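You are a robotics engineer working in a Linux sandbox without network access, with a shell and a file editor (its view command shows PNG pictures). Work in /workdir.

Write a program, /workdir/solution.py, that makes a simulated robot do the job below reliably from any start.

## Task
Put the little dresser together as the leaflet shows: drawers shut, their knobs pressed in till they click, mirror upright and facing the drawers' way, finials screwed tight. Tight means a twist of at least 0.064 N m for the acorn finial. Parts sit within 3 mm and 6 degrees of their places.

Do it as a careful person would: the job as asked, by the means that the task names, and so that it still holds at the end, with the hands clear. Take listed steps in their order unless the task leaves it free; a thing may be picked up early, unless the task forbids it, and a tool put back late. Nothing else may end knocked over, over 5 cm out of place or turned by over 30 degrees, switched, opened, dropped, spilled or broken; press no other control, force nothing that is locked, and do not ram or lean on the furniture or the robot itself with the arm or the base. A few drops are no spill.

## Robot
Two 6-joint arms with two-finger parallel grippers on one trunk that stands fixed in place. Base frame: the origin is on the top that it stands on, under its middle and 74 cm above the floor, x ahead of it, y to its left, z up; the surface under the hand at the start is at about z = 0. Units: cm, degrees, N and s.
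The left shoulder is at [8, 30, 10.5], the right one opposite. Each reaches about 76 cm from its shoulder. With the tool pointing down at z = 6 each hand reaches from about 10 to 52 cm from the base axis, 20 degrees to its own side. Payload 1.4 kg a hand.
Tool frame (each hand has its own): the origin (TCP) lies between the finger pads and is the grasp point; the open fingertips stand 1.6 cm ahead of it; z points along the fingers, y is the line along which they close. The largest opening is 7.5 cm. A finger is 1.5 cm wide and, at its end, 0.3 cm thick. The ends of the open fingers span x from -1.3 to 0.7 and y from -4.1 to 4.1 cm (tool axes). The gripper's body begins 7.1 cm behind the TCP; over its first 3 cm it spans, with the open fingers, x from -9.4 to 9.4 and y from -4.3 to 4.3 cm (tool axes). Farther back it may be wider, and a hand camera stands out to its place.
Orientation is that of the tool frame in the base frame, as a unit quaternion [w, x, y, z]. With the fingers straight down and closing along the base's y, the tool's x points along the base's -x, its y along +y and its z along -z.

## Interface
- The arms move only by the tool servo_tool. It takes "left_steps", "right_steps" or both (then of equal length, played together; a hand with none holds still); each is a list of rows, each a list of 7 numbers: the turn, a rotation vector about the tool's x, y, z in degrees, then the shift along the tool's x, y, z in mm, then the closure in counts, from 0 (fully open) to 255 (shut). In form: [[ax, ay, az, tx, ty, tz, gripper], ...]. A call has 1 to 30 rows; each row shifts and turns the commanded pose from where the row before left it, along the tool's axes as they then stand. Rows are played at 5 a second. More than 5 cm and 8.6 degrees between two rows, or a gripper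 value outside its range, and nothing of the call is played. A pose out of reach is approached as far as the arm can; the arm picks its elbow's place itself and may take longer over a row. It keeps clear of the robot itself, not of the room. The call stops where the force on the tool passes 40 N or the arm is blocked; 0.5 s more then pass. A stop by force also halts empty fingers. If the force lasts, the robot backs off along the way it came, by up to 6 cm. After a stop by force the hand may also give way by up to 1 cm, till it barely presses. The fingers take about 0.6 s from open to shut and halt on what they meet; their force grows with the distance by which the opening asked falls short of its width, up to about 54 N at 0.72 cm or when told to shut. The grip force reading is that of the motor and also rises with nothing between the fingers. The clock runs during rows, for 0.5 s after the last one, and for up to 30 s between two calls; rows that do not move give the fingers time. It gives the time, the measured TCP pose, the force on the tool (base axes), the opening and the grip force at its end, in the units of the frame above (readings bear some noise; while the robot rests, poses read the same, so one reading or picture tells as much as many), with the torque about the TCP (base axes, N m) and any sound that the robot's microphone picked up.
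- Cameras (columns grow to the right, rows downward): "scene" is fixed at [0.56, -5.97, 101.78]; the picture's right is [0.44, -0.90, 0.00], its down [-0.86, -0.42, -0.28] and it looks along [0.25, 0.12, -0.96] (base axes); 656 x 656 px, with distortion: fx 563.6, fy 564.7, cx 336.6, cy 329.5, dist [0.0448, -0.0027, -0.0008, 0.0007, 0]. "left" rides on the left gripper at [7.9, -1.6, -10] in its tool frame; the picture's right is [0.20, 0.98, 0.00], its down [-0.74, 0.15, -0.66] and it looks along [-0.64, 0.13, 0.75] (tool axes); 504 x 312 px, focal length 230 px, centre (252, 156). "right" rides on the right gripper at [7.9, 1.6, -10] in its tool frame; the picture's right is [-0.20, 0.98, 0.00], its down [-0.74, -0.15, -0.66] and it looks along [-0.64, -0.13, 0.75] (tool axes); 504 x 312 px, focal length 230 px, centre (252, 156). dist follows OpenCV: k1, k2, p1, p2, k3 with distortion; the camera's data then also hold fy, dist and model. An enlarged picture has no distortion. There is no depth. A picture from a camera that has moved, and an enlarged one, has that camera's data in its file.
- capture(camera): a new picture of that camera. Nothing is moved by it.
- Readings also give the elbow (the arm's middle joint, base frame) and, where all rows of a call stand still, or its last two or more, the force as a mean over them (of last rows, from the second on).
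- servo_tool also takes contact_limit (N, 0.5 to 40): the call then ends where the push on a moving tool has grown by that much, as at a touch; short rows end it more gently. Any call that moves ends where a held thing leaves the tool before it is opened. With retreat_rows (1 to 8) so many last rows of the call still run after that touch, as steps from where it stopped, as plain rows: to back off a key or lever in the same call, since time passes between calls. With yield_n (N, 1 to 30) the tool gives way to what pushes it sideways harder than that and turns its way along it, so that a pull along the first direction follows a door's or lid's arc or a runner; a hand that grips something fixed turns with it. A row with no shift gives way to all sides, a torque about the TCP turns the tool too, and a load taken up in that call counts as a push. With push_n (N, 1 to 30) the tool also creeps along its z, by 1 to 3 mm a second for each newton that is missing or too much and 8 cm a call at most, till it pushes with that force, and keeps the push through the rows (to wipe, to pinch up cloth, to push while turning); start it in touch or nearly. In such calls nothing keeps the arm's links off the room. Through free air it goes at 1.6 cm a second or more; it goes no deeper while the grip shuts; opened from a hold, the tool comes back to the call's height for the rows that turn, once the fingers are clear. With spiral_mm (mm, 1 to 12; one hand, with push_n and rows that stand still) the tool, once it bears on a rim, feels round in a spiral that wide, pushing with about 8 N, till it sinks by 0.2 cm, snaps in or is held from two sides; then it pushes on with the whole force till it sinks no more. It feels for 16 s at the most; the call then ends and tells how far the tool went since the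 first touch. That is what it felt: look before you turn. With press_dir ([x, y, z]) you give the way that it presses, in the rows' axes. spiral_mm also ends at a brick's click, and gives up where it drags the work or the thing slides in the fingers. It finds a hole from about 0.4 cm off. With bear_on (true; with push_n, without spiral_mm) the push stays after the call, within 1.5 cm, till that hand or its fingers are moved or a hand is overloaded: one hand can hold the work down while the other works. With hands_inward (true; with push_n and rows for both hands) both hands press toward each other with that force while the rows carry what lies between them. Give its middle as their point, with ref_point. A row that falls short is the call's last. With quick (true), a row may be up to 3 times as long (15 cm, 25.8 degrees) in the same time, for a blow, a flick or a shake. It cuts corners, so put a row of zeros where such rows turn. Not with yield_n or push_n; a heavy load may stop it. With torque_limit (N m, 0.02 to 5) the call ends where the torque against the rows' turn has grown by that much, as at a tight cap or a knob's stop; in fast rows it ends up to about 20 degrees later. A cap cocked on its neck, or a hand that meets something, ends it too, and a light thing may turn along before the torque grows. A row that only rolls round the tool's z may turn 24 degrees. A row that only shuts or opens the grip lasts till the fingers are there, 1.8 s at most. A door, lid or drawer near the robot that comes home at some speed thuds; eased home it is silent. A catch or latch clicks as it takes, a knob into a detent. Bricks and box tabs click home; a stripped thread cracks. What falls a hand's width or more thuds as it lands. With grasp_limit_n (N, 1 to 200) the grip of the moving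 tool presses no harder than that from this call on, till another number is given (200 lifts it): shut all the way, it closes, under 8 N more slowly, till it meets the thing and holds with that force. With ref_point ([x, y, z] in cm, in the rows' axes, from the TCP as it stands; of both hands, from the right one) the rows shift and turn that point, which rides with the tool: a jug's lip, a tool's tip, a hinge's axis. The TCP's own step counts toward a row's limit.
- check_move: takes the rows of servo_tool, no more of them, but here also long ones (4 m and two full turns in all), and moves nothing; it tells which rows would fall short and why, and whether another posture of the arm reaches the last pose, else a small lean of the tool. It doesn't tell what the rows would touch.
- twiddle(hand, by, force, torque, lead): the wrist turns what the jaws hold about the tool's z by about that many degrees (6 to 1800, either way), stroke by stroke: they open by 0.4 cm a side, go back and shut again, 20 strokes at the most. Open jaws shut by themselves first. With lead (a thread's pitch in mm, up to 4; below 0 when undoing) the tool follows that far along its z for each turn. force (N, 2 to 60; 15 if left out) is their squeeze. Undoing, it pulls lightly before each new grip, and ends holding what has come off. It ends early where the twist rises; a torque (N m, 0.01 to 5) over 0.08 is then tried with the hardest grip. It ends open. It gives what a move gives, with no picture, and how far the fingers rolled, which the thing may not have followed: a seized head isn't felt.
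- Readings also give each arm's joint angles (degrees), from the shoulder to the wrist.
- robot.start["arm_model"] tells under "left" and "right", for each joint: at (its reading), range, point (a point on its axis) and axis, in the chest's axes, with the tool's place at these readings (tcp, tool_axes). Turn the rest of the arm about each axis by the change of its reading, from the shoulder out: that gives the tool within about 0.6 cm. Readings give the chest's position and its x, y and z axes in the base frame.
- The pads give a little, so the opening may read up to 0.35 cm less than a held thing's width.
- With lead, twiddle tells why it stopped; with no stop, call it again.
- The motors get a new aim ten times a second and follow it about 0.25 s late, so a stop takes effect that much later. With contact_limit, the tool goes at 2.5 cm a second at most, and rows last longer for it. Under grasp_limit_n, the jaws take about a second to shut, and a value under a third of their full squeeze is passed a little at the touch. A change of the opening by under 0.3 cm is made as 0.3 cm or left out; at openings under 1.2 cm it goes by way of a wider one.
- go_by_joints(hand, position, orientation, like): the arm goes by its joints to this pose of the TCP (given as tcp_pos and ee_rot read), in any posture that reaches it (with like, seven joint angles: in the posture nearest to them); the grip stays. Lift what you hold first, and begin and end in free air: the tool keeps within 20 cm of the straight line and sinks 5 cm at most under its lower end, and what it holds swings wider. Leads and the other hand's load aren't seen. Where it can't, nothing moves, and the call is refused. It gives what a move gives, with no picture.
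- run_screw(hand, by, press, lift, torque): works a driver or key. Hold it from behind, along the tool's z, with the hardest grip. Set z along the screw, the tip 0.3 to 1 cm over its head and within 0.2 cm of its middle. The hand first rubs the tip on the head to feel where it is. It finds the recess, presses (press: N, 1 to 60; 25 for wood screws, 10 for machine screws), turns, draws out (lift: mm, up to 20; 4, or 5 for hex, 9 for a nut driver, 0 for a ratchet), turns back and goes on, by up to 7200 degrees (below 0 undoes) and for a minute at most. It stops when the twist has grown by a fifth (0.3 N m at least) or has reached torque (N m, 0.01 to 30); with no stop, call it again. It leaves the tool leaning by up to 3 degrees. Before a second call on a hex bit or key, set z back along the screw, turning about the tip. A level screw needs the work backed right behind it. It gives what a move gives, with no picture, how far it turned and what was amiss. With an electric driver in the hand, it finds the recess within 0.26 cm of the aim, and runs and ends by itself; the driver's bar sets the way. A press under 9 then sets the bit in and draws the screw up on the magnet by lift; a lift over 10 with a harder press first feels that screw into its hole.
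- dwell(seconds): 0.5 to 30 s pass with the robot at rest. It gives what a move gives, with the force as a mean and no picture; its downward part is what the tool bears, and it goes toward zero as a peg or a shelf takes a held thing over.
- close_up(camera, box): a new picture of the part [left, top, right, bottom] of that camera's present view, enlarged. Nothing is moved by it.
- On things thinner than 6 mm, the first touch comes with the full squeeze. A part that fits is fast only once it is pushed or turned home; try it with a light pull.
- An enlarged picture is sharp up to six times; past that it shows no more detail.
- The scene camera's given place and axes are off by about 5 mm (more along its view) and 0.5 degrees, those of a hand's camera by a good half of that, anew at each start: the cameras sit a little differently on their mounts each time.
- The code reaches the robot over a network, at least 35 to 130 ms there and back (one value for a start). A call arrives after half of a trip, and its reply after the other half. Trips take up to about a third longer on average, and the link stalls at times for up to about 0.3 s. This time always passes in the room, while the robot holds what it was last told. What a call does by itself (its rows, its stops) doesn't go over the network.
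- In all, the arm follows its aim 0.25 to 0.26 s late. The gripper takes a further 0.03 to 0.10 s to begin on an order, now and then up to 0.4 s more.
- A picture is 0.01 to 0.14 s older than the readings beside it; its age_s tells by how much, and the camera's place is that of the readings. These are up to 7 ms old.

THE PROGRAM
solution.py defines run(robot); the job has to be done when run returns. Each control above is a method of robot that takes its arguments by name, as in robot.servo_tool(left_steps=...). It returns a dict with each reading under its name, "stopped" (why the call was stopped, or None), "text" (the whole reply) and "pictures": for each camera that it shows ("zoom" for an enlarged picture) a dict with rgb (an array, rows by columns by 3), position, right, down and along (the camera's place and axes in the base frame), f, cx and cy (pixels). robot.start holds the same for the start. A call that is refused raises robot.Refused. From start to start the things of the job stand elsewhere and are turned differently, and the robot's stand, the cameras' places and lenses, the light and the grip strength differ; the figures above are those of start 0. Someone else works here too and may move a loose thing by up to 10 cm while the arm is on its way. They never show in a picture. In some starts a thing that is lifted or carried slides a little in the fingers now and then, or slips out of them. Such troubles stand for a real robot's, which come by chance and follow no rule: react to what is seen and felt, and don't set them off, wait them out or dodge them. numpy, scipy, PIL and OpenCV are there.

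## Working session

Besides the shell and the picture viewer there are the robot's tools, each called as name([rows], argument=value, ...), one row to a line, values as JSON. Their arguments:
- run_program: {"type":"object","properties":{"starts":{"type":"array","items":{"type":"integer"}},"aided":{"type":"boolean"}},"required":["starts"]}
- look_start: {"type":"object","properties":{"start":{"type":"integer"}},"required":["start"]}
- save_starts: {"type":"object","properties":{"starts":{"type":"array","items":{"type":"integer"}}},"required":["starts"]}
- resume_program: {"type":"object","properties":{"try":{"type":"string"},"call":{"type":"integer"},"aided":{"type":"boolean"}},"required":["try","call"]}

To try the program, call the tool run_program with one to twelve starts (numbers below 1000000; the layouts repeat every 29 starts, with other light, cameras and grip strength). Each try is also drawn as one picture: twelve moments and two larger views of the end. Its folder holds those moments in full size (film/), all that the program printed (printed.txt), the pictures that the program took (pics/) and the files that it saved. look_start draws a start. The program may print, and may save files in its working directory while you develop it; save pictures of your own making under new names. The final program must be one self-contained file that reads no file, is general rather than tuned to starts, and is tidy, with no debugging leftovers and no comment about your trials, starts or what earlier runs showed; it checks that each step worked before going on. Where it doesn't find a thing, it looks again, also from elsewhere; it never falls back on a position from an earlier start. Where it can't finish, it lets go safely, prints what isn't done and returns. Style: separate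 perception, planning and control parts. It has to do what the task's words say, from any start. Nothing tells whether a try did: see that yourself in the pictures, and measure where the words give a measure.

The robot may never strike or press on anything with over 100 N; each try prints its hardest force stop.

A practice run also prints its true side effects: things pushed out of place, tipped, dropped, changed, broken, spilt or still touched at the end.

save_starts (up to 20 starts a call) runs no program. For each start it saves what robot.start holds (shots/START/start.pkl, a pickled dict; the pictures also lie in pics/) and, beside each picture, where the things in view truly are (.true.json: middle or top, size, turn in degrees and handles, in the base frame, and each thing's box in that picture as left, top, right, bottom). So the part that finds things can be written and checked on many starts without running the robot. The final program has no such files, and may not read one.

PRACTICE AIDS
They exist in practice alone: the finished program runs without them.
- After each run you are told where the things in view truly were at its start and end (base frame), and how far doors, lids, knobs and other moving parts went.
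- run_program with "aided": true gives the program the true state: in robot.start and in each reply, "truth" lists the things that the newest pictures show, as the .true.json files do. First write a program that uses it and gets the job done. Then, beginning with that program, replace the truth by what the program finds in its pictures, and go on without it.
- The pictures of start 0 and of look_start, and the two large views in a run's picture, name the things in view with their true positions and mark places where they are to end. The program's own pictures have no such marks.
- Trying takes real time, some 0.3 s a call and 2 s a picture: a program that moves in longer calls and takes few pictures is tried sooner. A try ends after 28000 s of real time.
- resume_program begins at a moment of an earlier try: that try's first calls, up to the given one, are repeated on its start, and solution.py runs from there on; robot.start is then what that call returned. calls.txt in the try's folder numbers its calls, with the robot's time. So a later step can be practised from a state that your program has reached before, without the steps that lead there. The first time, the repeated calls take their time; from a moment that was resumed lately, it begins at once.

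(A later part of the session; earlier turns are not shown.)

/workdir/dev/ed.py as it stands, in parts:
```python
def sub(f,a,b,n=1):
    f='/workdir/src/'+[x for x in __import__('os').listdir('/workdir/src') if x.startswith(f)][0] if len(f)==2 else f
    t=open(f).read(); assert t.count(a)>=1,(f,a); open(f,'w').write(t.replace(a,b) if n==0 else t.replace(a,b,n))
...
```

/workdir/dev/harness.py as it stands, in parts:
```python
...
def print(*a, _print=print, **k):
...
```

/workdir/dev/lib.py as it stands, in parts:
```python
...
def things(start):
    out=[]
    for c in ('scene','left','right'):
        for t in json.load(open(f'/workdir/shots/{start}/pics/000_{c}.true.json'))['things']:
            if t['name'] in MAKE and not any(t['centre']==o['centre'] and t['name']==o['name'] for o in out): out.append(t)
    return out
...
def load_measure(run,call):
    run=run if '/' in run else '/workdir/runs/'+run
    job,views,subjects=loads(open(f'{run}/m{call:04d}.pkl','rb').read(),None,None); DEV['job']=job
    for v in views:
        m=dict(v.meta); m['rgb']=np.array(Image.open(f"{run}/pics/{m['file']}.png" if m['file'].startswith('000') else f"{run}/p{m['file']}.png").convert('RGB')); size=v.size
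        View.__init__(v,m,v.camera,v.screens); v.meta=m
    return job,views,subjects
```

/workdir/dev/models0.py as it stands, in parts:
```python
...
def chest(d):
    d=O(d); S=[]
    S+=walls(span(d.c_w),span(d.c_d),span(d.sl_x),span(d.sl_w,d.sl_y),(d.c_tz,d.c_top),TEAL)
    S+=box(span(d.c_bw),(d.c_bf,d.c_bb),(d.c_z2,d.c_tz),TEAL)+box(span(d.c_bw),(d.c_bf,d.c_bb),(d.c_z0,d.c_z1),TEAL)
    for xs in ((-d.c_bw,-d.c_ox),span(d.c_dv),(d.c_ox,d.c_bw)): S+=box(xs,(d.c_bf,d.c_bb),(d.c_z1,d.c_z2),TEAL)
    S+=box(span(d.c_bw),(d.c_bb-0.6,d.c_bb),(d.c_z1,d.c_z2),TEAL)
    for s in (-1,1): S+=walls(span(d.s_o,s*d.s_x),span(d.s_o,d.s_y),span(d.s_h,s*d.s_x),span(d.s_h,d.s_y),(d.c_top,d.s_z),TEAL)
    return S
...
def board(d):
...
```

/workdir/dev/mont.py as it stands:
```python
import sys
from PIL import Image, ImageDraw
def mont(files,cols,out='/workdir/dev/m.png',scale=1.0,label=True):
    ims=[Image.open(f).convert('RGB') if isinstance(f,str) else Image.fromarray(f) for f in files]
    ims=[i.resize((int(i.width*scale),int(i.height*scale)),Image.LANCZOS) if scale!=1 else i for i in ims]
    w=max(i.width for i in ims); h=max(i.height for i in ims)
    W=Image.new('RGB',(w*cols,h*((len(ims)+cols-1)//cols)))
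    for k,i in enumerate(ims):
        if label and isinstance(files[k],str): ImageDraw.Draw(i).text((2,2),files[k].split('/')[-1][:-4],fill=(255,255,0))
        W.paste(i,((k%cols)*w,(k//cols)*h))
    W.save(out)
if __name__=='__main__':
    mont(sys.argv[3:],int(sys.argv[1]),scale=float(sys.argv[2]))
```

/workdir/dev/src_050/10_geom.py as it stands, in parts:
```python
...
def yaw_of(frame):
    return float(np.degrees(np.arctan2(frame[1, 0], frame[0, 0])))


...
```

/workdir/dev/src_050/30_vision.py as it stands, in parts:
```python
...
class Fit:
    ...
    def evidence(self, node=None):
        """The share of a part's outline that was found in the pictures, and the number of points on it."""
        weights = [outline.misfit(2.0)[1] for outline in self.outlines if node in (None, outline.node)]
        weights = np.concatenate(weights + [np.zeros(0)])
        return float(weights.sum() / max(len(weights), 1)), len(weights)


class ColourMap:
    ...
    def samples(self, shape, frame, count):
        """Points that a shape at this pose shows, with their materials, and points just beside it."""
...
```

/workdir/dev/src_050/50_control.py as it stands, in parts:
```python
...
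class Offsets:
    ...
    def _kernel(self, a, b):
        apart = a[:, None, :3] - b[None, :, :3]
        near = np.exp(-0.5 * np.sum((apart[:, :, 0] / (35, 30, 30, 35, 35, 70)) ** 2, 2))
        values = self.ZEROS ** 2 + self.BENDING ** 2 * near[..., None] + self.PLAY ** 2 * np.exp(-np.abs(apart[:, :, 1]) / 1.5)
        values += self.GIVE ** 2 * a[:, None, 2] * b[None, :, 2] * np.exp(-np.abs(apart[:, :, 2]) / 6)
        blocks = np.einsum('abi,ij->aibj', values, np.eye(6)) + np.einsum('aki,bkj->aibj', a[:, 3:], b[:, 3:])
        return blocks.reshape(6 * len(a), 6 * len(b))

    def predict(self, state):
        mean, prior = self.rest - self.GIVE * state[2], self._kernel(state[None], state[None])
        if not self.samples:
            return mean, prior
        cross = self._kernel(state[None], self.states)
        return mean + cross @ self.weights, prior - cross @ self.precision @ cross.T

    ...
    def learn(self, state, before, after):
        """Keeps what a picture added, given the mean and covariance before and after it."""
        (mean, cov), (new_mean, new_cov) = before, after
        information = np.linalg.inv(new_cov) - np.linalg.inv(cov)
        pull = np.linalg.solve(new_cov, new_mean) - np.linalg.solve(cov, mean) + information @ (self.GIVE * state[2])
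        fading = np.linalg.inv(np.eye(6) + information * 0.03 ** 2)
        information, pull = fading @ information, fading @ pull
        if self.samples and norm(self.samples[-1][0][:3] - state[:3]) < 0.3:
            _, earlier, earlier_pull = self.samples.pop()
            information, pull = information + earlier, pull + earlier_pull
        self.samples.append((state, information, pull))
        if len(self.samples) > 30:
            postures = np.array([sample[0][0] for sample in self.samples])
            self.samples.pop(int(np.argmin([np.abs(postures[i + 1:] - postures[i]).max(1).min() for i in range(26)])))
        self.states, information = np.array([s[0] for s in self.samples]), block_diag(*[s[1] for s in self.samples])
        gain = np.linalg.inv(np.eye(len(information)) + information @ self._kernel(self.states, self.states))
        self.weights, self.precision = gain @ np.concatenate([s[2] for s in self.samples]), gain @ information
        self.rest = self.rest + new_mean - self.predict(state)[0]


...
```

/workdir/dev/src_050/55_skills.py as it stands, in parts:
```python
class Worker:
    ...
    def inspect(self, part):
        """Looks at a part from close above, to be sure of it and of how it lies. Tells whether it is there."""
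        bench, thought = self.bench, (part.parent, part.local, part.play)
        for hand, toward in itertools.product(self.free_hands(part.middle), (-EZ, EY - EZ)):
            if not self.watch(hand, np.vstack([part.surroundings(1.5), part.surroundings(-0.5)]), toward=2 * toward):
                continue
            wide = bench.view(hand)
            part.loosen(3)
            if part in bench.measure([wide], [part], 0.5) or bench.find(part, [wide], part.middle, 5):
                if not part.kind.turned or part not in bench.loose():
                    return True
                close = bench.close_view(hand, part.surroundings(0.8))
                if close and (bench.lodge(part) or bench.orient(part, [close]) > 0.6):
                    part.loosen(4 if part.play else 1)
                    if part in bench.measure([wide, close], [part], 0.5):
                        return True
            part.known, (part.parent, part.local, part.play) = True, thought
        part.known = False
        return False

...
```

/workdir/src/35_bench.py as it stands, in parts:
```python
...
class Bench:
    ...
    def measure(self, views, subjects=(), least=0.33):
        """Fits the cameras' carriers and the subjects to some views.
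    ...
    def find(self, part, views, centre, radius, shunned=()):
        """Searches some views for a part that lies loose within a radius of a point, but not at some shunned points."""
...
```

```bash
cd /workdir; cat dev/harness.py | head -150; cat dev/build.py; cat dev/ed.py; cat dev/lib.py | head -90
```

```text
# ---------------------------------------------------------------- development harness
import json, sys, pickle, io, base64, time, traceback, zlib
np.set_printoptions(precision=2, suppress=True, linewidth=200)
KINDS = {k.name: k for k in (BOARD, CHEST, DRAWER, KNOB, RAIL, POST, MIRROR, FINIAL)}
DEV = dict(calls=0, pics=0, t=0.0, n=0, log=open('log.txt', 'w') if 'OFFLINE' not in globals() else None, cpu=time.process_time())
CLASSES = {c.__name__: c for c in list(globals().values()) if isinstance(c, type) and c.__module__ == Job.__module__}

def log(*a, show=False):
    s = '[%d %.0fs] ' % (DEV['calls'], DEV['t']) + ' '.join(str(x) for x in a)
    if DEV['log']: DEV['log'].write(s + '\n'); DEV['log'].flush()
    if show or DEV.get('verbose'): print(s)

def dumps(obj, job):
    ids = {id(job.link.robot): ('robot',), id(job.bench.start): ('start',)}
    for n, k in KINDS.items(): ids[id(k)] = ('kind', n); ids[id(k.shape)] = ('shape', n)
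    for n, c in CLASSES.items(): ids[id(c)] = ('class', n)
    for h in job.link.hands: ids[id(h.node.shape)] = ('fingers', h.gap)
    class P(pickle.Pickler):
        def persistent_id(self, o): return ids.get(id(o))
    f = io.BytesIO(); P(f).dump(obj); return f.getvalue()

def loads(data, robot, start):
    class U(pickle.Unpickler):
        def persistent_load(self, p):
            return {'robot': lambda: robot, 'start': lambda: start, 'kind': lambda: KINDS[p[1]], 'shape': lambda: KINDS[p[1]].shape,
                    'class': lambda: CLASSES[p[1]], 'fingers': lambda: finger_shape(p[1])}[p[0]]()
    return U(io.BytesIO(data)).load()

View.__getstate__ = lambda self: {k: v for k, v in self.__dict__.items() if k not in ('rgb', 'looks')}
View.__copy__ = lambda self: (lambda v: (v.__dict__.update(self.__dict__), v)[1])(View.__new__(View))
def around(cls, name):
    def deco(f):
        old = getattr(cls, name); setattr(cls, name, lambda self, *a, **k: f(old, self, *a, **k))
    return deco

@around(View, '__init__')
def _(old, self, picture, *a, **k):
    old(self, picture, *a, **k); self.meta = {k: v for k, v in picture.items() if k != 'rgb'}

@around(Link, 'call')
def _(old, self, name, **k):
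    r = old(self, name, **k); DEV['calls'] += 1; DEV['t'] = r.get('t', DEV['t'])
    if name in ('capture', 'close_up'):
        DEV['pics'] += 1; key = k['camera'] if name == 'capture' else 'zoom'
        r['pictures'][key]['file'] = '%03d_%s' % (DEV['calls'], key)
        cv2.imwrite('p%s.png' % r['pictures'][key]['file'], np.ascontiguousarray(r['pictures'][key]['rgb'][..., ::-1]), [cv2.IMWRITE_PNG_COMPRESSION, 1])
    else:
        DEV['reply'] = r
        extra = [l for l in str(r.get('text', '')).split('\n') if not l.startswith(('left_', 'right_', 't:', 'chest '))]
        extra = [l for l in extra if l.strip() and 'joints allow a turn' not in l and 'stops so far' not in l]
        if extra or r.get('stopped'): log('REPLY', extra, r.get('stopped'), [a for a in r if not a.startswith(('left', 'right', 'chest')) and a not in ('t', 'text', 'stopped', 'pictures')])
    if r.get('truth'):
        if DEV['log']:
            with open('truth.txt', 'a') as f: f.write(json.dumps([DEV['calls'], DEV['t'], [[t['name'], t['centre'], t.get('yaw'), t.get('tilt')] for t in r['truth']]]) + '\n')
        DEV['truth'] = r['truth']; now = [(t['centre'], t['tilt']) for t in r['truth'] if 'arched' in t['name']]
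        if now and now != DEV.get('mirror') and now[0][0][2] > 18.3 and now[0][0][2] < 19: log('TRUE mirror', now)
        DEV['mirror'] = now or DEV.get('mirror')
    return r

@around(Bench, 'measure')
def _(old, self, views, subjects=(), *a):
    job = DEV['job']
    if DEV['log'] and DEV.get('dump', True):
        DEV['n'] += 1; open('m%04d.pkl' % DEV['calls'], 'wb').write(dumps((job, views, list(subjects)), job))
    before = [n.pose for n in list(subjects) + [h.node for h in self.link.hands]]; t = time.process_time()
    r = old(self, views, subjects, *a); fit = self.last_fit
    log('  measure', len(views), ' '.join('%s ev %.2f/%d mv %.2f/%.1f' % (p.name, *fit.evidence(p), *distance(b, p.pose)) + ('' if p in r else ' ABSENT') for p, b in zip(subjects, before)),
        'hands', ' '.join('%.2f/%.1f' % distance(b, h.pose) for b, h in zip(before[-2:], self.link.hands)), 'cpu %.1f' % (time.process_time() - t))
    return r

@around(Hand, 'aims')
def _(old, self, postures):
    slack = self.kinematics.slack(np.atleast_2d(postures))
    if slack.min() < 2.5: log('  near limit', self.side, np.atleast_2d(postures)[slack.argmin()].round(1))
    return old(self, postures)

@around(Hand, 'aim_anew')
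def _(old, self, command):
    b = self.push
    try: old(self, command)
    finally: log('  AIM ANEW', self.side, b, '->', self.push)

@around(Hand, 'glide')
def _(old, self, *tools, **k):
    q = self.posture; old(self, *tools, **k); goal = self.kinematics.solve(tools[-1])
    log('  glide', self.side, 'want', goal - q, 'left', goal - self.posture, 'err', tools[-1][:3, 3] - self.pose[:3, 3])

@around(Hand, 'press')
def _(old, self, tool, force, point, *a, **k):
    local = apply(inverse(self.pose), point); old(self, tool, force, point, *a, **k)
    log('  press', self.side, force.round(1), a, 'moved', apply(self.pose, local) - point, 'turned', np.degrees(rotvec(self.pose @ inverse(tool))).round(1))

@around(Hand, 'set_gap')
def _(old, self, gap, force=None):
    old(self, gap, force); log('  gap', self.side, gap, force, '->', self.gap, DEV['reply'].get(self.side + '_grasp_force'))

@around(Worker, 'travel')
def _(old, self, hand, goal, *a, **k):
    t = time.process_time(); old(self, hand, goal, *a, **k)
    log(' travel', hand.side, 'to', hand.pose[:3, 3], 'q', goal.round(0), 'left', goal - hand.posture, 'cpu %.1f' % (time.process_time() - t))

@around(Worker, 'take')
def _(old, self, part, choice, *a, **k):
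    tool = choice.start @ choice.grip.tool
    log('take', part.name, choice.hand.side, 'z', tool[:3, 2], 'x', tool[:3, 0], 'depth', apply(inverse(choice.grip.tool), choice.grip.point)[2].round(2), 'score %.2f' % choice.score)
    return old(self, part, choice, *a, **k)

@around(Worker, 'check')
def _(old, self, seat, *a, **k):
    try: return old(self, seat, *a, **k)
    finally: log(' check', seat.part.name, 'in %.2f tip %.2f' % (seat.depth - seat.short(), seat.depth - seat.short(seat.tip)), 'aside', seat.base.pose[:3, :3].T @ seat.aside(), 'turn', np.degrees(difference(seat.pose(), seat.part.pose)[3:]).round(1))

def run(robot):
    if globals().get('RESUME'):
        job, first, DEV['t'], start = loads(zlib.decompress(base64.b64decode(RESUME)), robot, None)
        job.bench.start = {k: dict(v, rgb=np.zeros(v['shape'], np.uint8)) for k, v in start.items()}
        DEV['calls'] = RESUME_CALL
    else:
        job, first = Job(robot), 0
    DEV['job'] = job
    job.__dict__.setdefault('dropped', []); job.__dict__.setdefault('shutting', {}); job.__dict__.setdefault('seat', None); job.__dict__.setdefault('clicked', [])
    job.planner.__dict__.setdefault('failures', [])
    if globals().get('FIRST'): first = [n.replace(' ', '') for n, _ in job.steps()].index(FIRST)
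    start = {k: dict({a: b for a, b in v.items() if a != 'rgb'}, shape=v['rgb'].shape) for k, v in job.bench.start.items()}
    for k, v in job.bench.start.items(): v['file'] = '000_' + k
    wall = time.time()
    for index, (name, step) in list(enumerate(job.steps()))[first:]:
        if DEV['log']: open('state_%s_%d.pkl' % (name.replace(' ', ''), DEV['calls']), 'wb').write(dumps((job, index, DEV['t'], start), job))
        log('==', name)
        try: job.attempt(name, step) if hasattr(job, 'attempt') else step()
        except Exception as e:
            log('FAILED', name, repr(e), show=True); log(traceback.format_exc(), show=not isinstance(e, Trouble)); break
        if name.replace(' ', '') == globals().get('LAST'):
            if DEV['log']: open('state_end_%d.pkl' % DEV['calls'], 'wb').write(dumps((job, index + 1, DEV['t'], start), job))
            break
    log('end pics', DEV['pics'], 'cpu %.0f' % (time.process_time() - DEV['cpu']), 'wall %.0f' % (time.time() - wall), show=True)

@around(Bench, 'orient')
def _(old, self, part, views):
    b = part.pose; r = old(self, part, views); log(' orient', part.name, '%.2f' % r, part.middle, part.pose[:3, 2], 'was', b[:3, 2]); return r

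@around(Bench, 'find')
def _(old, self, part, views, *a, **k):
    t = time.process_time(); r = old(self, part, views, *a, **k); log(' find', part.name, r, '%.2f' % self.last_score, part.middle, 'cpu %.1f' % (time.process_time() - t)); return r

def print(*a, _print=print, **k):
    s = ' '.join(str(x) for x in a)
    if sys.exc_info()[1] is not None and not s.startswith('['):
import sys,glob,base64,zlib,re
# usage: build.py final | [last=STEP] [resume=runs/X/state_name_call.pkl] [extra.py ...]
t=''.join(open(f).read() for f in sorted(glob.glob('/workdir/src/*.py')))
if 'final' not in sys.argv:
    t+=open('/workdir/dev/harness.py').read()
    for a in sys.argv[1:]:
        if a.startswith('last='): t+='\nLAST=%r\n'%a[5:]
        elif a.startswith('first='): t+='\nFIRST=%r\n'%a[6:]
        elif a.startswith('resume='):
            f=glob.glob(a[7:]+'*')[0]; c=int(re.findall(r'(\d+)\.pkl',f)[0]); print(f,'call',c)
            t+='\nRESUME=%r\nRESUME_CALL=%d\n'%(base64.b64encode(zlib.compress(open(f,'rb').read())).decode(),c)
        else: t+='\n'+open(a).read()
open('/workdir/solution.py','w').write(t.rstrip('\n')+'\n'); compile(t,'solution.py','exec')
def sub(f,a,b,n=1):
    f='/workdir/src/'+[x for x in __import__('os').listdir('/workdir/src') if x.startswith(f)][0] if len(f)==2 else f
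    t=open(f).read(); assert t.count(a)>=1,(f,a); open(f,'w').write(t.replace(a,b) if n==0 else t.replace(a,b,n))
def cut(f,a,b,new):
    f='/workdir/src/'+[x for x in __import__('os').listdir('/workdir/src') if x.startswith(f)][0] if len(f)==2 else f
    t=open(f).read(); i=t.index(a); j=t.index(b,i) if b else len(t); open(f,'w').write(t[:i]+new+t[j:])
import sys,pickle,json,time,os,glob
sys.path.insert(0,'/workdir/dev')
for _f in sorted(glob.glob('/workdir/src/*.py')): exec(compile(open(_f).read(),_f,'exec'))
OFFLINE=True
exec(compile(open('/workdir/dev/harness.py').read(),'/workdir/dev/harness.py','exec'))
from mont import mont
np.set_printoptions(precision=2,suppress=True,linewidth=200)
def campose(p):
    R=Rotation.from_matrix(np.c_[p['right'],p['down'],p['along']]).as_matrix(); return pose(p['position'],R)
def draw(view,nodes,scene,up=1,im=None):
    im=cv2.resize(view.rgb,None,fx=up,fy=up,interpolation=cv2.INTER_CUBIC) if im is None else im
    for n in nodes:
        o=Outline(view,n,scene,spacing=6/up,most=3000)
        if len(o.points)==0: continue
        for u in o.in_picture()[0]:
            x,y=np.round((u+0.5)*up-0.5).astype(int); im[y,x]=(255,255,0) if im[y,x].mean()<150 else (255,0,0)
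    return im
MAKE={'little teal chest':'chest','little drawer':'drawer','scalloped rail':'rail','mirror post':'post','arched mirror':'mirror','brass drawer knob':'knob','acorn finial':'finial','dresser project board':'board'}
def truepose(t):
    k=MAKE[t['name']]; c=np.array(t['centre'],float); F=flat(*c,t['yaw'])
    if k=='board': return F@shift(z=-1.4)
    if k=='chest': return F@shift(z=-4.3)
    if k=='drawer': return F@turn(EX,-1.8)@shift(y=-4.3)
    if k=='rail': return F@shift(z=-1.75)
    if k=='post': return F@shift(-0.5,0,-7.75)
    if k=='mirror': return F@shift(z=-7.2)
    if k=='knob': return F@turn(EX,-90)@shift(z=0.7)
    if k=='finial': return F@turn(EX,t['tilt'])@shift(z=-1.7)
def things(start):
    out=[]
    for c in ('scene','left','right'):
        for t in json.load(open(f'/workdir/shots/{start}/pics/000_{c}.true.json'))['things']:
            if t['name'] in MAKE and not any(t['centre']==o['centre'] and t['name']==o['name'] for o in out): out.append(t)
    return out
def why(room,q):
    arm,gr,fi,tools=room.body.spheres(np.atleast_2d(q),room.gap)
    for nm,s in (('arm',arm[:,4:]),('gripper',gr),('fingers',fi)):
        g=[round(float(box_gaps(s,[o])[0]),1) for o in room.obstacles]; print(nm,g,'other',bead_gaps(s,room.others).round(1),'self',bead_gaps(s,arm[:,:10]).round(1))
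from PIL import Image
def load_measure(run,call):
    run=run if '/' in run else '/workdir/runs/'+run
    job,views,subjects=loads(open(f'{run}/m{call:04d}.pkl','rb').read(),None,None); DEV['job']=job
    for v in views:
        m=dict(v.meta); m['rgb']=np.array(Image.open(f"{run}/pics/{m['file']}.png" if m['file'].startswith('000') else f"{run}/p{m['file']}.png").convert('RGB')); size=v.size
        View.__init__(v,m,v.camera,v.screens); v.meta=m
    return job,views,subjects
```

```bash
cd /workdir; cat src/30_vision.py | sed -n 95,391p
```

```text
        pixels = self.looks[::4, ::4].reshape(-1, 3)
        cork = pixels[np.abs(pixels[:, 1:] - LOOKS[CORK, 1:]).max(1) < 0.09]
        cast_of_light = np.median(cork, 0) - LOOKS[CORK] if len(cork) > 0.03 * len(pixels) else (4.85, 0, 0)
        offs = (self.looks[:, :, None] - np.float32(cast_of_light) - LOOKS) / LOOK_SPREADS
        chances = (1 + np.sum(offs ** 2, 3) / 5) ** -4 / np.sqrt(LOOK_SPREADS.prod(1))
        return chances / (chances.sum(2, keepdims=True) + 0.01)


def cast(nodes, eye, rays):
    """What rays meet first among the nodes: distance, index of the node, material and normal."""
    depth, owner = np.full(len(rays), 1e3), np.full(len(rays), -1)
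    material, normal = np.full(len(rays), UNKNOWN), np.zeros((len(rays), 3))
    for index, node in enumerate(nodes):
        frame = node.pose
        far, stuff, face = node.shape.cast(apply(inverse(frame), eye), rays @ frame[:3, :3])
        first = far < depth
        depth[first], owner[first], material[first] = far[first], index, stuff[first]
        normal[first] = face[first] @ frame[:3, :3].T
    return depth, owner, material, normal


def screened(spheres, eye, rays):
    """Distance along each ray to the first of the spheres that it passes through."""
    centres = spheres[:, :3] - eye
    along = rays @ centres.T
    inside = (np.sum(centres ** 2, 1) - along ** 2 < spheres[:, 3] ** 2) & (along > spheres[:, 3])
    return np.where(inside, along, 1e3).min(1, initial=1e3)


class Outline:
    """Points on the edges of one part that a view should show, with the change of looks across each."""

    def __init__(self, view, node, scene, spacing=4.0, most=300):
        self.view, self.node = view, node
        frame, eye = node.pose, view.camera.pose[:3, 3]
        edges = node.shape.edges
        front = np.einsum('nkc,nc->nk', edges[:, 2:], apply(inverse(frame), eye) - edges[:, 0]) > 0
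        rim = front[:, 0] != front[:, 1]
        crease = node.shape.creased & (np.sum(edges[:, 2] * edges[:, 3], 1) < 0.87) & front.all(1)
        ends = apply(frame, edges[:, :2])
        pixels, depths = view.project(ends)
        far = np.maximum(np.linalg.norm(ends.mean(1) - eye, axis=1), 8)
        lengths = np.where(depths.min(1) > 2, np.linalg.norm(pixels[:, 1] - pixels[:, 0], axis=1), 1e9)
        lengths = np.minimum(lengths, 1.5 * np.linalg.norm(ends[:, 1] - ends[:, 0], axis=1) * view.focal[0] / far)
        lengths *= (rim | crease) & (depths.max(1) > 2)
        total = np.r_[0, np.cumsum(lengths)]
        marks = np.arange(spacing / 2, total[-1], spacing)
        self.edge = np.searchsorted(total, marks) - 1
        self.share = (marks - total[self.edge]) / lengths[self.edge]
        self.points = edges[self.edge, 0] + self.share[:, None] * (edges[self.edge, 1] - edges[self.edge, 0])
        self.tangents = unit(edges[self.edge, 1] - edges[self.edge, 0])
        self.change = self.known = np.zeros(len(marks))
        pixels, depths = view.project(apply(frame, self.points))
        self._keep(np.flatnonzero(view.inside(pixels, 3) & (depths > 2)), 3 * most)
        if len(self.points):
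            self._keep(self._telling(scene, eye), most)
        self.anchor, self.normals = self.in_picture()

    def _keep(self, chosen, most):
        chosen = chosen[np.linspace(0, len(chosen) - 1, min(len(chosen), most)).astype(int)]
        for name in ('edge', 'share', 'points', 'tangents', 'change', 'known'):
            setattr(self, name, getattr(self, name)[chosen])

    def _telling(self, scene, eye):
        """Casts rays to both sides of each point and gives the points that are seen and whose sides differ."""
        world = apply(self.node.pose, self.points)
        pixels, normals = self.in_picture()
        offsets = np.array([-0.25, 0.25, -1.6, 1.6])
        rays = self.view.rays(pixels[None] + offsets[:, None, None] * normals[None]).reshape(-1, 3)
        depth, owner, material, normal = cast(scene, eye, rays)
        depth, owner, material = (a.reshape(4, -1) for a in (depth, owner, material))
        normal = normal.reshape(4, -1, 3)
        far = np.linalg.norm(world - eye, axis=1)
        slack = 0.03 + 2.5 * far / self.view.focal[0]
        own = owner == scene.index(self.node)
        seen = (own[:2] & (np.abs(depth[:2] - far) < 3 * slack)).any(0) & (depth[:2] > far - 3 * slack).all(0)
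        seen &= screened(self.view.screens, eye, rays[:len(far)]) > far
        jump = np.abs(depth[0] - depth[1]) > 2 * slack
        differs = jump | (material[0] != material[1]) | (np.sum(normal[0] * normal[1], 1) < 0.8)
        clear = (own[2:] | (depth[2:] > far - 4 * slack)).all(0)
        looks = LOOKS[material[2:]]
        looks[..., 0] += 0.45 * (np.clip(normal[2:, :, 2], -0.5, 1) - 1)
        self.change = looks[1] - looks[0]
        self.known = ~np.isin(material[2:], (UNKNOWN, GLASS, STEEL)).any(0)
        return np.flatnonzero(seen & differs & clear)

    def in_picture(self):
        """Pixels of the points and the unit normals of their edges."""
        frame = self.node.pose
        pixels = self.view.project(apply(frame, self.points))[0]
        along = unit(self.view.project(apply(frame, self.points + 0.01 * self.tangents))[0] - pixels)
        return pixels, np.c_[-along[:, 1], along[:, 0]]

    def strengths(self, reach):
        """For steps from -reach to reach across each point, how well the picture agrees with the edge expected."""
        line = self.anchor[:, None] + np.arange(-reach - 1, reach + 2)[None, :, None] * self.normals[:, None]
        along = np.c_[self.normals[:, 1], -self.normals[:, 0]][:, None]
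        profile = sum(self.view.sample(line + k * along) for k in (-1.5, 0, 1.5)) / 3
        slope, known = (profile[:, 2:] - profile[:, :-2]) / 2, self.known[:, None]
        tint, expected = self.change[:, None, 1:], self.change[:, None, 0]
        size = np.linalg.norm(tint, axis=2)
        hue = np.sum(slope[..., 1:] * tint, 2) / np.maximum(size, 1e-6)
        light = np.where(known & (np.abs(expected) > 0.3) & (slope[..., 0] * expected < 0), 0.35, 1) * np.abs(slope[..., 0])
        tinted = np.clip(hue / (0.04 * size + 1e-6), 0.15, 1) * np.hypot(light, np.maximum(hue, 0))
        plain = np.hypot(light, 0.6 * np.linalg.norm(slope[..., 1:], axis=2))
        return np.where(known & (size > 0.2), tinted, plain) * self.view.inside(line[:, 1:-1], 1)

    def peaks(self, reach):
        """Where the strengths peak (pixels off each point) and how far each peak is to be trusted."""
        strength = self.strengths(reach + 1)
        left, mid, right = strength[:, :-2], strength[:, 1:-1], strength[:, 2:]
        peaks = np.where((mid > left) & (mid >= right), mid, 0)
        places = np.arange(-reach, reach + 1) + 0.5 * (left - right) / np.minimum(left - 2 * mid + right, -1e-9) * (peaks > 0)
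        nearby = cv2.dilate(peaks, np.ones((1, 9)))
        return places, peaks ** 2 / (peaks ** 2 + 0.025 ** 2) * (0.4 + 0.6 * peaks / np.maximum(nearby, 1e-6))

    def search(self, reach):
        self.found, self.trust = self.peaks(reach)
        self.grain = 0.8 + 0.012 * self.view.focal[0] / np.median(self.view.project(apply(self.node.pose, self.points))[1])

    def misfit(self, width):
        """Distance (pixels) from each point to its likeliest edge, and the weight that it deserves."""
        moved = np.sum((self.view.project(apply(self.node.pose, self.points))[0] - self.anchor) * self.normals, 1)
        gaps = self.found - moved[:, None]
        weights = self.trust / (1 + (gaps / (width * self.grain)) ** 2) ** 2
        best = weights.argmax(1)[:, None]
        return np.take_along_axis(gaps, best, 1)[:, 0], np.take_along_axis(weights, best, 1)[:, 0]

    def jacobian(self, free):
        """Motion of each point across its edge for small steps of the free nodes."""
        camera = self.view.camera.pose
        world = apply(self.node.pose, self.points)
        local = apply(inverse(camera), world)
        across = self.normals * self.view.focal / local[:, 2:]
        pull = np.c_[across, -np.sum(across * local[:, :2], 1) / local[:, 2]] @ camera[:3, :3].T
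        result = np.zeros((len(world), 6 * len(free)))
        for index, node in enumerate(free):
            sign = (node in self.node.chain()) - (node in self.view.camera.chain())
            if sign:
                frame = node.pose
                result[:, 6 * index:6 * index + 6] = sign * np.c_[pull @ frame[:3, :3],
                                                                  np.cross(world - frame[:3, 3], pull) @ frame[:3, :3]]
        return result


class Fit:
    """Moves free nodes so that the edges of parts lie on the pictures' edges.

    Each node's covariance holds it near the pose that it had when the fit was set up."""

    def __init__(self, free, scene):
        self.free, self.scene = list(free), scene
        self.priors = [node.local.copy() for node in free]
        self.cov = block_diag(*[node.cov + 1e-9 * np.eye(6) for node in free])
        self.held = np.linalg.inv(self.cov)
        self.outlines = []

    def undo(self):
        for node, prior in zip(self.free, self.priors):
            node.local = prior.copy()

    def cov_of(self, node):
        start = 6 * self.free.index(node)
        return self.cov[start:start + 6, start:start + 6]

    def _outlines(self, pairs, most):
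        outlines = (Outline(view, node, self.scene, most=most if node in self.free else most // 2) for view, node in pairs)
        return [outline for outline in outlines if len(outline.points) > 5]

    def _step(self, step):
        for index, node in enumerate(self.free):
            node.local = displaced(node.local, step[6 * index:6 * index + 6])

    def hunt(self, pairs, nodes=None):
        """Tries many poses of some free nodes, as far off as their doubt allows, and goes to the best."""
        nodes = nodes or self.free
        random, reach = np.random.default_rng(0), 50
        root = np.linalg.cholesky(np.linalg.inv(self.held))
        root = root[:, np.repeat([node in nodes for node in self.free], 6)]
        for scale in (1.0, 0.35):
            outlines = self._outlines(pairs, 160)
            if not outlines:
                return
            motion = np.vstack([outline.jacobian(self.free) for outline in outlines]) @ root
            _, sizes, axes = np.linalg.svd(motion / np.sqrt(len(motion)), full_matrices=False)
            if sizes[0] * scale < 1.2:
                return
            sizes, axes = sizes[sizes > 0.4], axes[sizes > 0.4]
            motion = (motion @ axes.T).astype(np.float32)
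            trust = np.vstack([outline.peaks(reach)[1] for outline in outlines]).astype(np.float32)
            tries = np.vstack([np.zeros(len(sizes)), random.normal(0, 1.2 * scale, (2000, len(sizes)))])
            for blur in np.geomspace(np.clip(sizes[0] * scale / 5, 1, 4), 0.8, 7):
                table = cv2.GaussianBlur(trust, (25, 1), blur) * blur * 2.5
                table = np.pad(np.minimum(table, 1), ((0, 0), (1, 1)))
                places = np.clip(np.rint(tries.astype(np.float32) @ motion.T).astype(int) + reach + 1, 0, 2 * reach + 2)
                scores = table[np.arange(len(table)), places].mean(1) - 0.003 * np.sum(tries ** 2, 1)
                best = tries[np.argsort(-scores)[:25]]
                noise = random.normal(size=(600, len(sizes))) * np.minimum(0.6 * scale, 1.2 * blur / sizes)
                tries = np.vstack([best, np.tile(best, (24, 1)) + noise])
            self._step(root @ axes.T @ best[0])
            if np.abs(motion @ best[0]).mean() < 3:
                return

    def refine(self, pairs, widths=(3.0, 1.8)):
        """Least squares on the nearest edges."""
        for widest in widths:
            self.outlines = self._outlines(pairs, 320)
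            for outline in self.outlines:
                outline.search(10)
            for width in np.geomspace(widest, 1.0, 5):
                information = self.held.copy()
                pull = -self.held @ np.concatenate([difference(p, node.local) for p, node in zip(self.priors, self.free)])
                for outline in self.outlines:
                    gaps, weights = outline.misfit(width)
                    jacobian = outline.jacobian(self.free)
                    weighted = jacobian.T * weights / (2.0 * outline.grain) ** 2
                    information += weighted @ jacobian
                    pull += weighted @ gaps
                self._step(np.linalg.solve(information, pull))
        self.cov = np.linalg.inv(information)

    def evidence(self, node=None):
        """The share of a part's outline that was found in the pictures, and the number of points on it."""
        weights = [outline.misfit(2.0)[1] for outline in self.outlines if node in (None, outline.node)]
        weights = np.concatenate(weights + [np.zeros(0)])
        return float(weights.sum() / max(len(weights), 1)), len(weights)


class ColourMap:
    """A view's materials, with what the known parts hide or explain."""

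    STEP = 3

    def __init__(self, view, scene):
        self.view, self.chances = view, view.likeness()
        grid = np.stack(np.meshgrid(*(np.arange(1, size + 1, self.STEP) for size in view.size)), -1)
        eye, rays = view.camera.pose[:3, 3], view.rays(grid).reshape(-1, 3)
        depth, _, material, _ = cast(scene, eye, rays)
        depth = np.where(material == GLASS, 0, np.minimum(depth, screened(view.screens, eye, rays)))
        self.depth, self.material = depth.reshape(grid.shape[:2]), material.reshape(grid.shape[:2])

    def vote(self, points, materials):
        """The chance of the given material at each point, and whether the picture can tell."""
        pixels, depths = self.view.project(points)
        usable = self.view.inside(pixels) & (depths > 3)
        u, v = np.moveaxis(np.where(usable[..., None], np.rint(pixels), 0).astype(int), -1, 0)
        far = np.linalg.norm(points - self.view.camera.pose[:3, 3], axis=-1)
        cell = v // self.STEP, u // self.STEP
        return self.chances[v, u, materials], usable & (self.depth[cell] > far - 1.5) & (self.material[cell] != materials)

    def samples(self, shape, frame, count):
        """Points that a shape at this pose shows, with their materials, and points just beside it."""
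        eye, middle = self.view.camera.pose[:3, 3], apply(frame, shape.middle)
        ahead = unit(middle - eye)
        across = unit(np.cross(ahead, (0.3, 0.1, 0.9)))
        across = np.array([across, np.cross(ahead, across)])
        corners = apply(frame, shape.corners) - eye
        flat_corners = corners @ across.T / np.maximum(corners @ ahead, 3)[:, None]
        low, high = flat_corners.min(0), flat_corners.max(0)
        step = np.sqrt(np.prod(high - low)) / count
        grid = np.stack(np.meshgrid(*(np.arange(a - 2 * step, b + 2.5 * step, step) for a, b in zip(low, high))), -1)
        rays = unit(ahead + grid.reshape(-1, 2) @ across)
        depth, _, material, _ = cast([Node('', frame, shape)], eye, rays)
        hit = depth < 1e3
        beside = (cv2.dilate(hit.reshape(grid.shape[:2]).astype(np.uint8), np.ones((3, 3))).ravel() > 0) & ~hit
        nearest = cv2.erode(depth.reshape(grid.shape[:2]), np.ones((3, 3))).ravel()
        hit &= ~np.isin(material, (GLASS, STEEL, DARK))
        return eye + rays[hit] * depth[hit, None], material[hit], eye + rays[beside] * nearest[beside, None]

    def match(self, shape, colour, frame, shifts, count):
        """How well the colours agree with the shape at a pose, for each of some shifts."""
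        inner, materials, outer = self.samples(shape, frame, count)
        chance, usable = self.vote(inner + shifts[:, None], materials)
        score = np.sum(usable * (chance - 0.3), 1) / max(len(inner), 1)
        chance, usable = self.vote(outer + shifts[:, None], colour)
        return score - 0.6 * np.sum(usable * (chance - 0.2), 1) / max(len(outer), 1)


def likely_poses(maps, shape, colour, attitudes, spots, count=12, most=4):
    """The poses, each an attitude shifted to one of the spots, that the colours speak for most."""
    found, size = [], shape.radius
    if not len(spots):
        return []
    tiles = np.unique(np.floor(spots[:, :2] / max(8.0, size)), axis=0, return_inverse=True)[1].ravel()
    for tile in range(tiles.max() + 1):
        near = spots[tiles == tile]
        middle = near.mean(0)
        seeing = [m for m in maps if m.view.inside(m.view.project(middle)[0], -200) and m.view.project(middle)[1] > 3]
        for attitude in attitudes if seeing else []:
            scores = sum(m.match(shape, colour, pose(middle) @ attitude, near - middle, count) for m in seeing)
            found.append((float(scores.max()), pose(near[scores.argmax()]) @ attitude))
    result = []
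    for score, frame in sorted(found, key=lambda entry: -entry[0]):
        apart = [(norm(apply(frame, shape.middle) - apply(other, shape.middle)), distance(frame, other)[1]) for _, other in result]
        if len(result) < most and score > 0.1 and all(cm > 0.5 * size or degrees > 35 for cm, degrees in apart):
            result.append((score, frame))
    return result
```

```bash
cd /workdir; grep -E "measure 1 chest|find chest|TROUBLE" runs/050_start22/log.txt | head -24 | cut -c1-170; echo; for k in chest finial; do grep -h -A1 -E "^\[[0-9]+ [0-9]+s\]  travel" runs/050_start*/log.txt | grep -E "measure 1 $k ev" | sed -E 's/.* ev ([0-9.]+)\/.*/\1/' | sort -n | awk -v k=$k '{a[NR]=$1} END{print k, NR, a[1], a[int(NR*.05)+1], a[int(NR*.1)+1], a[int(NR*.25)+1], a[int(NR*.5)+1], a[NR]}'; done; sed -n 150,200p dev/harness.py
```

```text
[0 0s]  find chest False 0.42 [0.  0.  4.9] cpu 1.5
[6 12s]  find chest False 0.42 [0.  0.  4.9] cpu 4.4
[8 21s]  find chest False 0.42 [0.  0.  4.9] cpu 0.5
[10 25s]  find chest True 0.63 [34.25  1.34  5.5 ] cpu 0.4
[12 28s]   measure 1 chest ev 0.51/268 mv 1.04/0.7 hands 0.23/0.8 0.00/0.0 cpu 0.1
[40 94s]   measure 1 chest ev 0.52/265 mv 0.68/0.3 hands 0.06/0.2 0.00/0.0 cpu 0.1
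[43 96s]   measure 1 chest ev 0.00/0 mv 0.00/0.0 ABSENT hands 0.00/0.0 0.19/0.5 cpu 0.2
[45 98s]   measure 1 chest ev 0.52/265 mv 0.17/0.1 hands 0.17/0.4 0.00/0.0 cpu 0.1
[45 98s] TROUBLE chest: the chest is not where it was < set_chest take approach
[54 100s]   measure 1 chest ev 0.53/268 mv 0.42/0.2 hands 0.02/0.0 0.00/0.0 cpu 0.1
[61 104s]   measure 1 chest ev 0.54/267 mv 0.03/0.0 hands 0.01/0.0 0.00/0.0 cpu 0.1
[62 104s]   measure 1 chest ev 0.00/0 mv 0.00/0.0 ABSENT hands 0.00/0.0 0.00/0.0 cpu 0.2
[63 104s]   measure 1 chest ev 0.54/272 mv 0.25/0.1 hands 0.00/0.0 0.00/0.0 cpu 0.1
[63 104s] TROUBLE chest: the chest is not where it was < regain_chest set_chest take approach
[78 112s]   measure 1 chest ev 0.00/0 mv 0.00/0.0 ABSENT hands 0.00/0.0 0.02/0.1 cpu 0.1
[79 112s]   measure 1 chest ev 0.55/277 mv 0.95/0.1 hands 0.00/0.0 0.00/0.0 cpu 0.1
[79 112s] TROUBLE chest: the chest is not where it was < regain_chest set_chest take approach
[94 119s]   measure 1 chest ev 0.00/0 mv 0.00/0.0 ABSENT hands 0.00/0.0 0.01/0.0 cpu 0.1
[95 119s]   measure 1 chest ev 0.54/270 mv 0.88/0.0 hands 0.00/0.0 0.00/0.0 cpu 0.1
[95 119s] TROUBLE chest: the chest is not where it was < set_chest take approach
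[104 123s]   measure 1 chest ev 0.54/271 mv 0.02/0.0 hands 0.00/0.0 0.00/0.0 cpu 0.1
[111 127s]   measure 1 chest ev 0.00/0 mv 0.00/0.0 ABSENT hands 0.00/0.0 0.02/0.1 cpu 0.1
[112 127s]   measure 1 chest ev 0.51/270 mv 0.65/0.1 hands 0.00/0.0 0.00/0.0 cpu 0.1
[112 127s] TROUBLE chest: the chest is not where it was < regain_chest set_chest take approach

chest 97 0.00 0.52 0.75 0.80 0.85 0.94
finial 62 0.00 0.00 0.69 0.80 0.85 0.93
    if sys.exc_info()[1] is not None and not s.startswith('['):
        tb = traceback.extract_tb(sys.exc_info()[2])
        log('TROUBLE', s, '<', ' '.join(f.name for f in tb if f.name not in ('_', '<lambda>', 'attempt')))
        if not isinstance(sys.exc_info()[1], Trouble): log(traceback.format_exc())
        s = '[%d] %s' % (DEV['calls'], s[:110])
    _print(s, **k)

@around(Bench, 'missing')
def _(old, self, parts):
    shares, ev = [], Fit.evidence
    def spy(fit, node=None):
        r = ev(fit, node)
        if len(fit.free) == 1 and fit.free[0] in parts and node is None: shares.append('%s %.2f/%d' % (fit.free[0].name[:3], *r))
        return r
    Fit.evidence = spy; t = time.process_time()
    try: r = old(self, parts)
    finally: Fit.evidence = ev
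    log(' review', ' '.join(shares), 'MISSING' if r else '', [p.name for p in r], 'cpu %.1f' % (time.process_time() - t)); return r

@around(Worker, 'stroke')
def _(old, self, hand, finial, swing, squeeze):
    r = old(self, hand, finial, swing, squeeze); log(' stroke', len(swing), squeeze, r and round(r, 3), 'short %.2f' % (finial.local[2, 3] - 14.45)); return r

@around(Job, 'mirror_lean')
def _(old, self):
    r = old(self); log(' lean %.1f' % r, [(t['centre'], t['tilt']) for t in DEV.get('truth') or [] if 'arched' in t['name']]); return r
```

```bash
cd /workdir; cat dev/s2.py; sed -n 1,70p runs/050_start24/log.txt | cut -c1-200
```

```text
from lib import *
class R:
    class Refused(Exception): pass
def job_at(run,call):
    fs=sorted(glob.glob(f'/workdir/runs/{run}/m*.pkl')); f=[f for f in fs if int(f[-8:-4])<=call][-1]
    return loads(open(f,'rb').read(),R(),None)[0]
def loo(o):
    if not o.samples: return np.zeros(0)
    return np.array([o.weights[i:i+6]@np.linalg.lstsq(o.precision[i:i+6,i:i+6],o.weights[i:i+6],rcond=1e-6)[0] for i in range(0,len(o.weights),6)])
if __name__=='__main__':
    for c in (10,16,21,28,34,42):
        j=job_at('050_start24',c); print(24,c,[loo(h.offsets).round().astype(int).tolist() for h in j.link.hands])
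    for r in sorted(glob.glob('/workdir/runs/050_start*')):
        r=os.path.basename(r); out=[]
        for c in (15,30,60,150,300,500,700,900,1100):
            j=job_at(r,c); out.append('/'.join('%d'%loo(h.offsets).max(initial=0) for h in j.link.hands))
        print(r,*out)
[0 0s] == survey
[0 0s]   measure 1 drawer ev 0.00/0 mv 0.00/0.0 ABSENT drawer ev 0.88/320 mv 0.23/0.1 rail ev 0.00/0 mv 0.00/0.0 ABSENT post ev 0.00/0 mv 0.00/0.0 ABSENT post ev 0.00/0 mv 0.00/0.0 ABSENT mirror ev 0.
[0 0s]   measure 1 drawer ev 0.00/0 mv 0.00/0.0 ABSENT drawer ev 0.00/0 mv 0.00/0.0 ABSENT rail ev 0.00/0 mv 0.00/0.0 ABSENT post ev 0.00/0 mv 0.00/0.0 ABSENT post ev 0.00/0 mv 0.00/0.0 ABSENT mirror 
[0 0s]  find chest False 0.42 [0.  0.  4.9] cpu 1.4
[1 8s]  travel left to [27.56 30.   19.4 ] q [  0. -28.  22. -24.   0.   0.] left [ 0.17  0.24 -0.05  0.19 -0.17 -0.09] cpu 0.0
[1 8s]   near limit right [  0.1  24.8 -22.   -3.    1.7   1.3]
[2 13s]  travel right to [ 27.48 -30.    19.64] q [  0. -28.  22. -24.   0.   0.] left [-0.11  0.18  0.57 -0.43  0.2  -0.05] cpu 0.1
[6 13s]   measure 4  hands 0.11/0.3 0.41/1.6 cpu 0.1
[6 13s]  find chest False 0.42 [0.  0.  4.9] cpu 4.6
[7 22s]  travel left to [22.07 -2.08 15.09] q [-41.  11.  10. -32. -40.  58.] left [ 0.24  0.1  -0.54  0.96 -0.6  -0.33] cpu 0.0
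[8 22s]   measure 1  hands 0.60/0.9 0.00/0.0 cpu 0.0
[8 22s]  find chest True 0.88 [27.84 -0.88  5.5 ] cpu 0.5
[9 28s]  travel right to [20.1  -5.4  25.23] q [  40.  -29.   24.  -31.   20. -106.] left [ 0.21  0.28 -0.77  0.65  0.24  0.  ] cpu 0.0
[10 28s]   measure 1 chest ev 0.16/168 mv 0.27/0.1 hands 0.00/0.0 4.12/6.3 cpu 0.1
[11 32s]  travel left to [27.13 30.12 19.22] q [  0. -28.  22. -24.   0.   0.] left [-0.44 -0.01  0.08 -1.05  0.35  0.49] cpu 0.0
[12 38s]  travel right to [ 27.38 -29.96  18.99] q [  0. -28.  22. -24.   0.   0.] left [ 0.4  -0.69 -0.01 -0.64 -0.61 -0.1 ] cpu 0.0
[16 38s]   measure 4  hands 0.27/0.5 0.21/0.8 cpu 0.4
[16 38s]  find finial True 0.76 [ 24.48 -41.29   1.15] cpu 11.3
[17 55s]  travel right to [ 24.95 -42.82   7.16] q [-53.  19.  16. -11.  18. -34.] left [-0.35  0.4   0.16  0.25  0.15  0.01] cpu 0.0
[18 55s]   measure 1 finial ev 0.00/0 mv 0.00/0.0 ABSENT hands 0.00/0.0 0.41/0.8 cpu 0.1
[18 55s]  find finial True 0.67 [ 24.96 -37.04   1.18] cpu 0.2
[19 55s]  orient finial 0.57 [ 25.28 -37.27   1.7 ] [-0.07 -0.    1.  ] was [ 0.97  0.22 -0.08]
[20 60s]  travel right to [ 24.67 -44.97   5.76] q [-67.  19.  25. -11.  27. -84.] left [-0.06 -0.34 -0.15  0.59  0.17  0.11] cpu 0.0
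[21 60s]   measure 1 finial ev 0.00/0 mv 0.00/0.0 ABSENT hands 0.00/0.0 1.43/6.1 cpu 0.2
[21 60s]  find finial True 0.81 [ 24.51 -37.25   1.21] cpu 0.2
[22 60s]  orient finial 0.83 [ 24.57 -37.22   1.14] [ 0.97  0.23 -0.01] was [ 0.94  0.34 -0.09]
[22 60s]   measure 2 finial ev 0.84/134 mv 0.12/0.5 hands 0.00/0.0 0.09/0.4 cpu 0.2
[24 70s]  travel right to [ 27.18 -29.99  19.01] q [  0. -28.  22. -24.   0.   0.] left [ 0.11  0.14 -0.5  -0.52 -0.07  0.14] cpu 0.0
[28 70s]   measure 4  hands 0.11/0.1 0.20/0.9 cpu 0.4
[28 70s]  find finial True 0.79 [ 24.57 -40.62   1.15] cpu 10.9
[29 88s]  travel right to [ 25.15 -42.22   7.26] q [-52.  19.  17. -11.  18. -34.] left [-0.28  0.29  0.54 -0.01  0.11  0.06] cpu 0.0
[30 88s]   measure 1 finial ev 0.00/0 mv 0.00/0.0 ABSENT hands 0.00/0.0 0.08/0.7 cpu 0.1
[30 88s]  find finial False 0.58 [ 24.57 -40.62   1.15] cpu 0.1
[31 92s]  travel right to [ 24.79 -44.23   5.76] q [-66.  18.  26. -11.  27. -84.] left [ 0.14 -0.47 -0.26  0.43  0.1  -0.25] cpu 0.0
[32 92s]   measure 1 finial ev 0.00/0 mv 0.00/0.0 ABSENT hands 0.00/0.0 0.15/0.6 cpu 0.1
[32 92s]  find finial False 0.58 [ 24.57 -40.62   1.15] cpu 0.1
[32 92s]   near limit left [-64.5  60.4 -75.1 -22.9 -19.7 108.3]
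[33 98s]  travel left to [ 23.02 -27.64  18.72] q [-64.  47. -51. -33. -19. 107.] left [ -0.01 -10.24  19.69 -14.16   0.49   1.46] cpu 0.0
[34 98s]   measure 1 finial ev 0.00/0 mv 0.00/0.0 ABSENT hands 1.36/0.9 0.00/0.0 cpu 0.2
[34 98s]  find finial False 0.58 [ 24.57 -40.62   1.15] cpu 0.1
[34 98s] TROUBLE survey: cannot convert float NaN to integer < survey locate search spot inspect watch travel follow paced
[34 98s] Traceback (most recent call last):
  File "solution.py", line 3055, in attempt
    return step()
  File "solution.py", line 2718, in survey
    self.locate(finial)
    ~~~~~~~~~~~^^^^^^^^
  File "solution.py", line 2307, in locate
    self.search(part)
    ~~~~~~~~~~~^^^^^^
  File "solution.py", line 2278, in search
    if self.spot(part, bench.all_views(), bench.board.middle, 48, shunned):
       ~~~~~~~~~^^^^^^^^^^^^^^^^^^^^^^^^^^^^^^^^^^^^^^^^^^^^^^^^^^^^^^^^^^
  File "solution.py", line 2300, in spot
    if self.inspect(part):
       ~~~~~~~~~~~~^^^^^^
  File "solution.py", line 2257, in inspect
    if not self.watch(hand, np.vstack([part.surroundings(1.5), part.surroundings(-0.5)]), toward=2 * toward):
           ~~~~~~~~~~^^^^^^^^^^^^^^^^^^^^^^^^^^^^^^^^^^^^^^^^^^^^^^^^^^^^^^^^^^^^^^^^^^^^^^^^^^^^^^^^^^^^^^^
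  File "solution.py", line 2236, in watch
    self.travel(hand, goal, insist=False)
    ~~~~~~~~~~~^^^^^^^^^^^^^^^^^^^^^^^^^^
  File "solution.py", line 3126, in <lambda>
    old = getattr(cls, name); setattr(cls, name, lambda self, *a, **k: f(old, self, *a, **k))
                                                                       ~^^^^^^^^^^^^^^^^^^^^
  File "solution.py", line 3192, in _
    t = time.process_time(); old(self, hand, goal, *a, **k)
                             ~~~^^^^^^^^^^^^^^^^^^^^^^^^^^^
  File "solution.py", line 2206, in travel
    return hand.follow(way[1:], 0.8)
```

```bash
cd /workdir/dev; cat > e53.py <<'EOF'
from ed import *
sub('55', """            if part in bench.measure([wide], [part], 0.5) or bench.find(part, [wide], part.middle, 5):
""", """            least = 0.5 if part.parent or part.kind.turned else 0.65
            if part in bench.measure([wide], [part], least) or bench.find(part, [wide], part.middle, 6):
""")
sub('50', """        self.states, information = np.array([s[0] for s in self.samples]), block_diag(*[s[1] for s in self.samples])
        gain = np.linalg.inv(np.eye(len(information)) + information @ self._kernel(self.states, self.states))
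        self.weights, self.precision = gain @ np.concatenate([s[2] for s in self.samples]), gain @ information
        self.rest = self.rest + new_mean - self.predict(state)[0]
""", """        if self._weigh() > 50 and len(self.samples) <= 8:
            self.samples, self.rest = self.samples[-1:], np.zeros(6)
            self._weigh()
        self.rest = self.rest + new_mean - self.predict(state)[0]

    def _weigh(self):
        \"\"\"Solves for the weights of the samples. Returns how badly the last one agrees with the others (chi square).\"\"\"
        self.states, information = np.array([s[0] for s in self.samples]), block_diag(*[s[1] for s in self.samples])
        gain = np.linalg.inv(np.eye(len(information)) + information @ self._kernel(self.states, self.states))
        self.weights, self.precision = gain @ np.concatenate([s[2] for s in self.samples]), gain @ information
        return self.weights[-6:] @ np.linalg.lstsq(self.precision[-6:, -6:], self.weights[-6:], rcond=1e-6)[0]
""")
EOF
python3 e53.py; grep -n "self.rest" ../src/50_control.py; cat > s6.py <<'EOF'
from lib import *
for c in (12,40):
    job,views,subj=load_measure('050_start22',c); b=job.bench; ch=b.chest
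    print(c,'before',ch.middle,yaw_of(ch.pose))
    ok=ch in b.measure(views,[ch],0.65); print(ok)
    if not ok: print(b.find(ch,views,ch.middle,6),ch.middle,yaw_of(ch.pose),b.last_score)
print([ (t['centre'],t['yaw']) for t in things(22) if 'chest' in t['name']])
job,views,subj=load_measure('050_start24',10); b=job.bench; h=job.link.right
print(len(h.offsets.samples), h.offsets.rest); r=b.measure(views,subj,0.65); print(r,len(h.offsets.samples),h.offsets.rest,b.last_fit.evidence(b.chest),b.chest.middle)
print([ (t['centre'],t['yaw']) for t in things(24) if 'chest' in t['name'] or 'board' in t['name']], b.board.middle,yaw_of(b.board.pose))
EOF
python3 s6.py
```

```text
33:        self.kinematics, self.samples, self.rest = kinematics, [], np.zeros(6)
50:        mean, prior = self.rest - self.GIVE * state[2], self._kernel(state[None], state[None])
64:        return self.rest + self.ZEROS ** 2 * weights.sum(0) + np.clip(footing, -12, 12)
81:            self.samples, self.rest = self.samples[-1:], np.zeros(6)
83:        self.rest = self.rest + new_mean - self.predict(state)[0]
12 before [34.25  1.34  5.5 ] -89.91467311829621
False
True [34.15 -2.24  5.5 ] -90.38721078313115 0.7519116668006618
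40 before [34.18  2.38  5.5 ] -90.57226586848005
False
True [34.15 -2.31  5.5 ] -90.468056202621 0.7882716001593747
[([33.8, -2.2, 4.9], -90.0)]
2 [ 0.01  0.   -0.02  0.02 -0.   -0.  ]
[<lib.Part object at 0x7f2927732030>] 1 [ 0.52  0.01  0.1  -0.24 -0.46 -0.35] (0.15567893912833264, 168) [28.08 -0.74  5.5 ]
[([29.5, -1.8, 4.9], 0.0), ([32.4, 0.2, 1.4], -94.0)] [30.79  1.04  1.38] -94.190035709788
```

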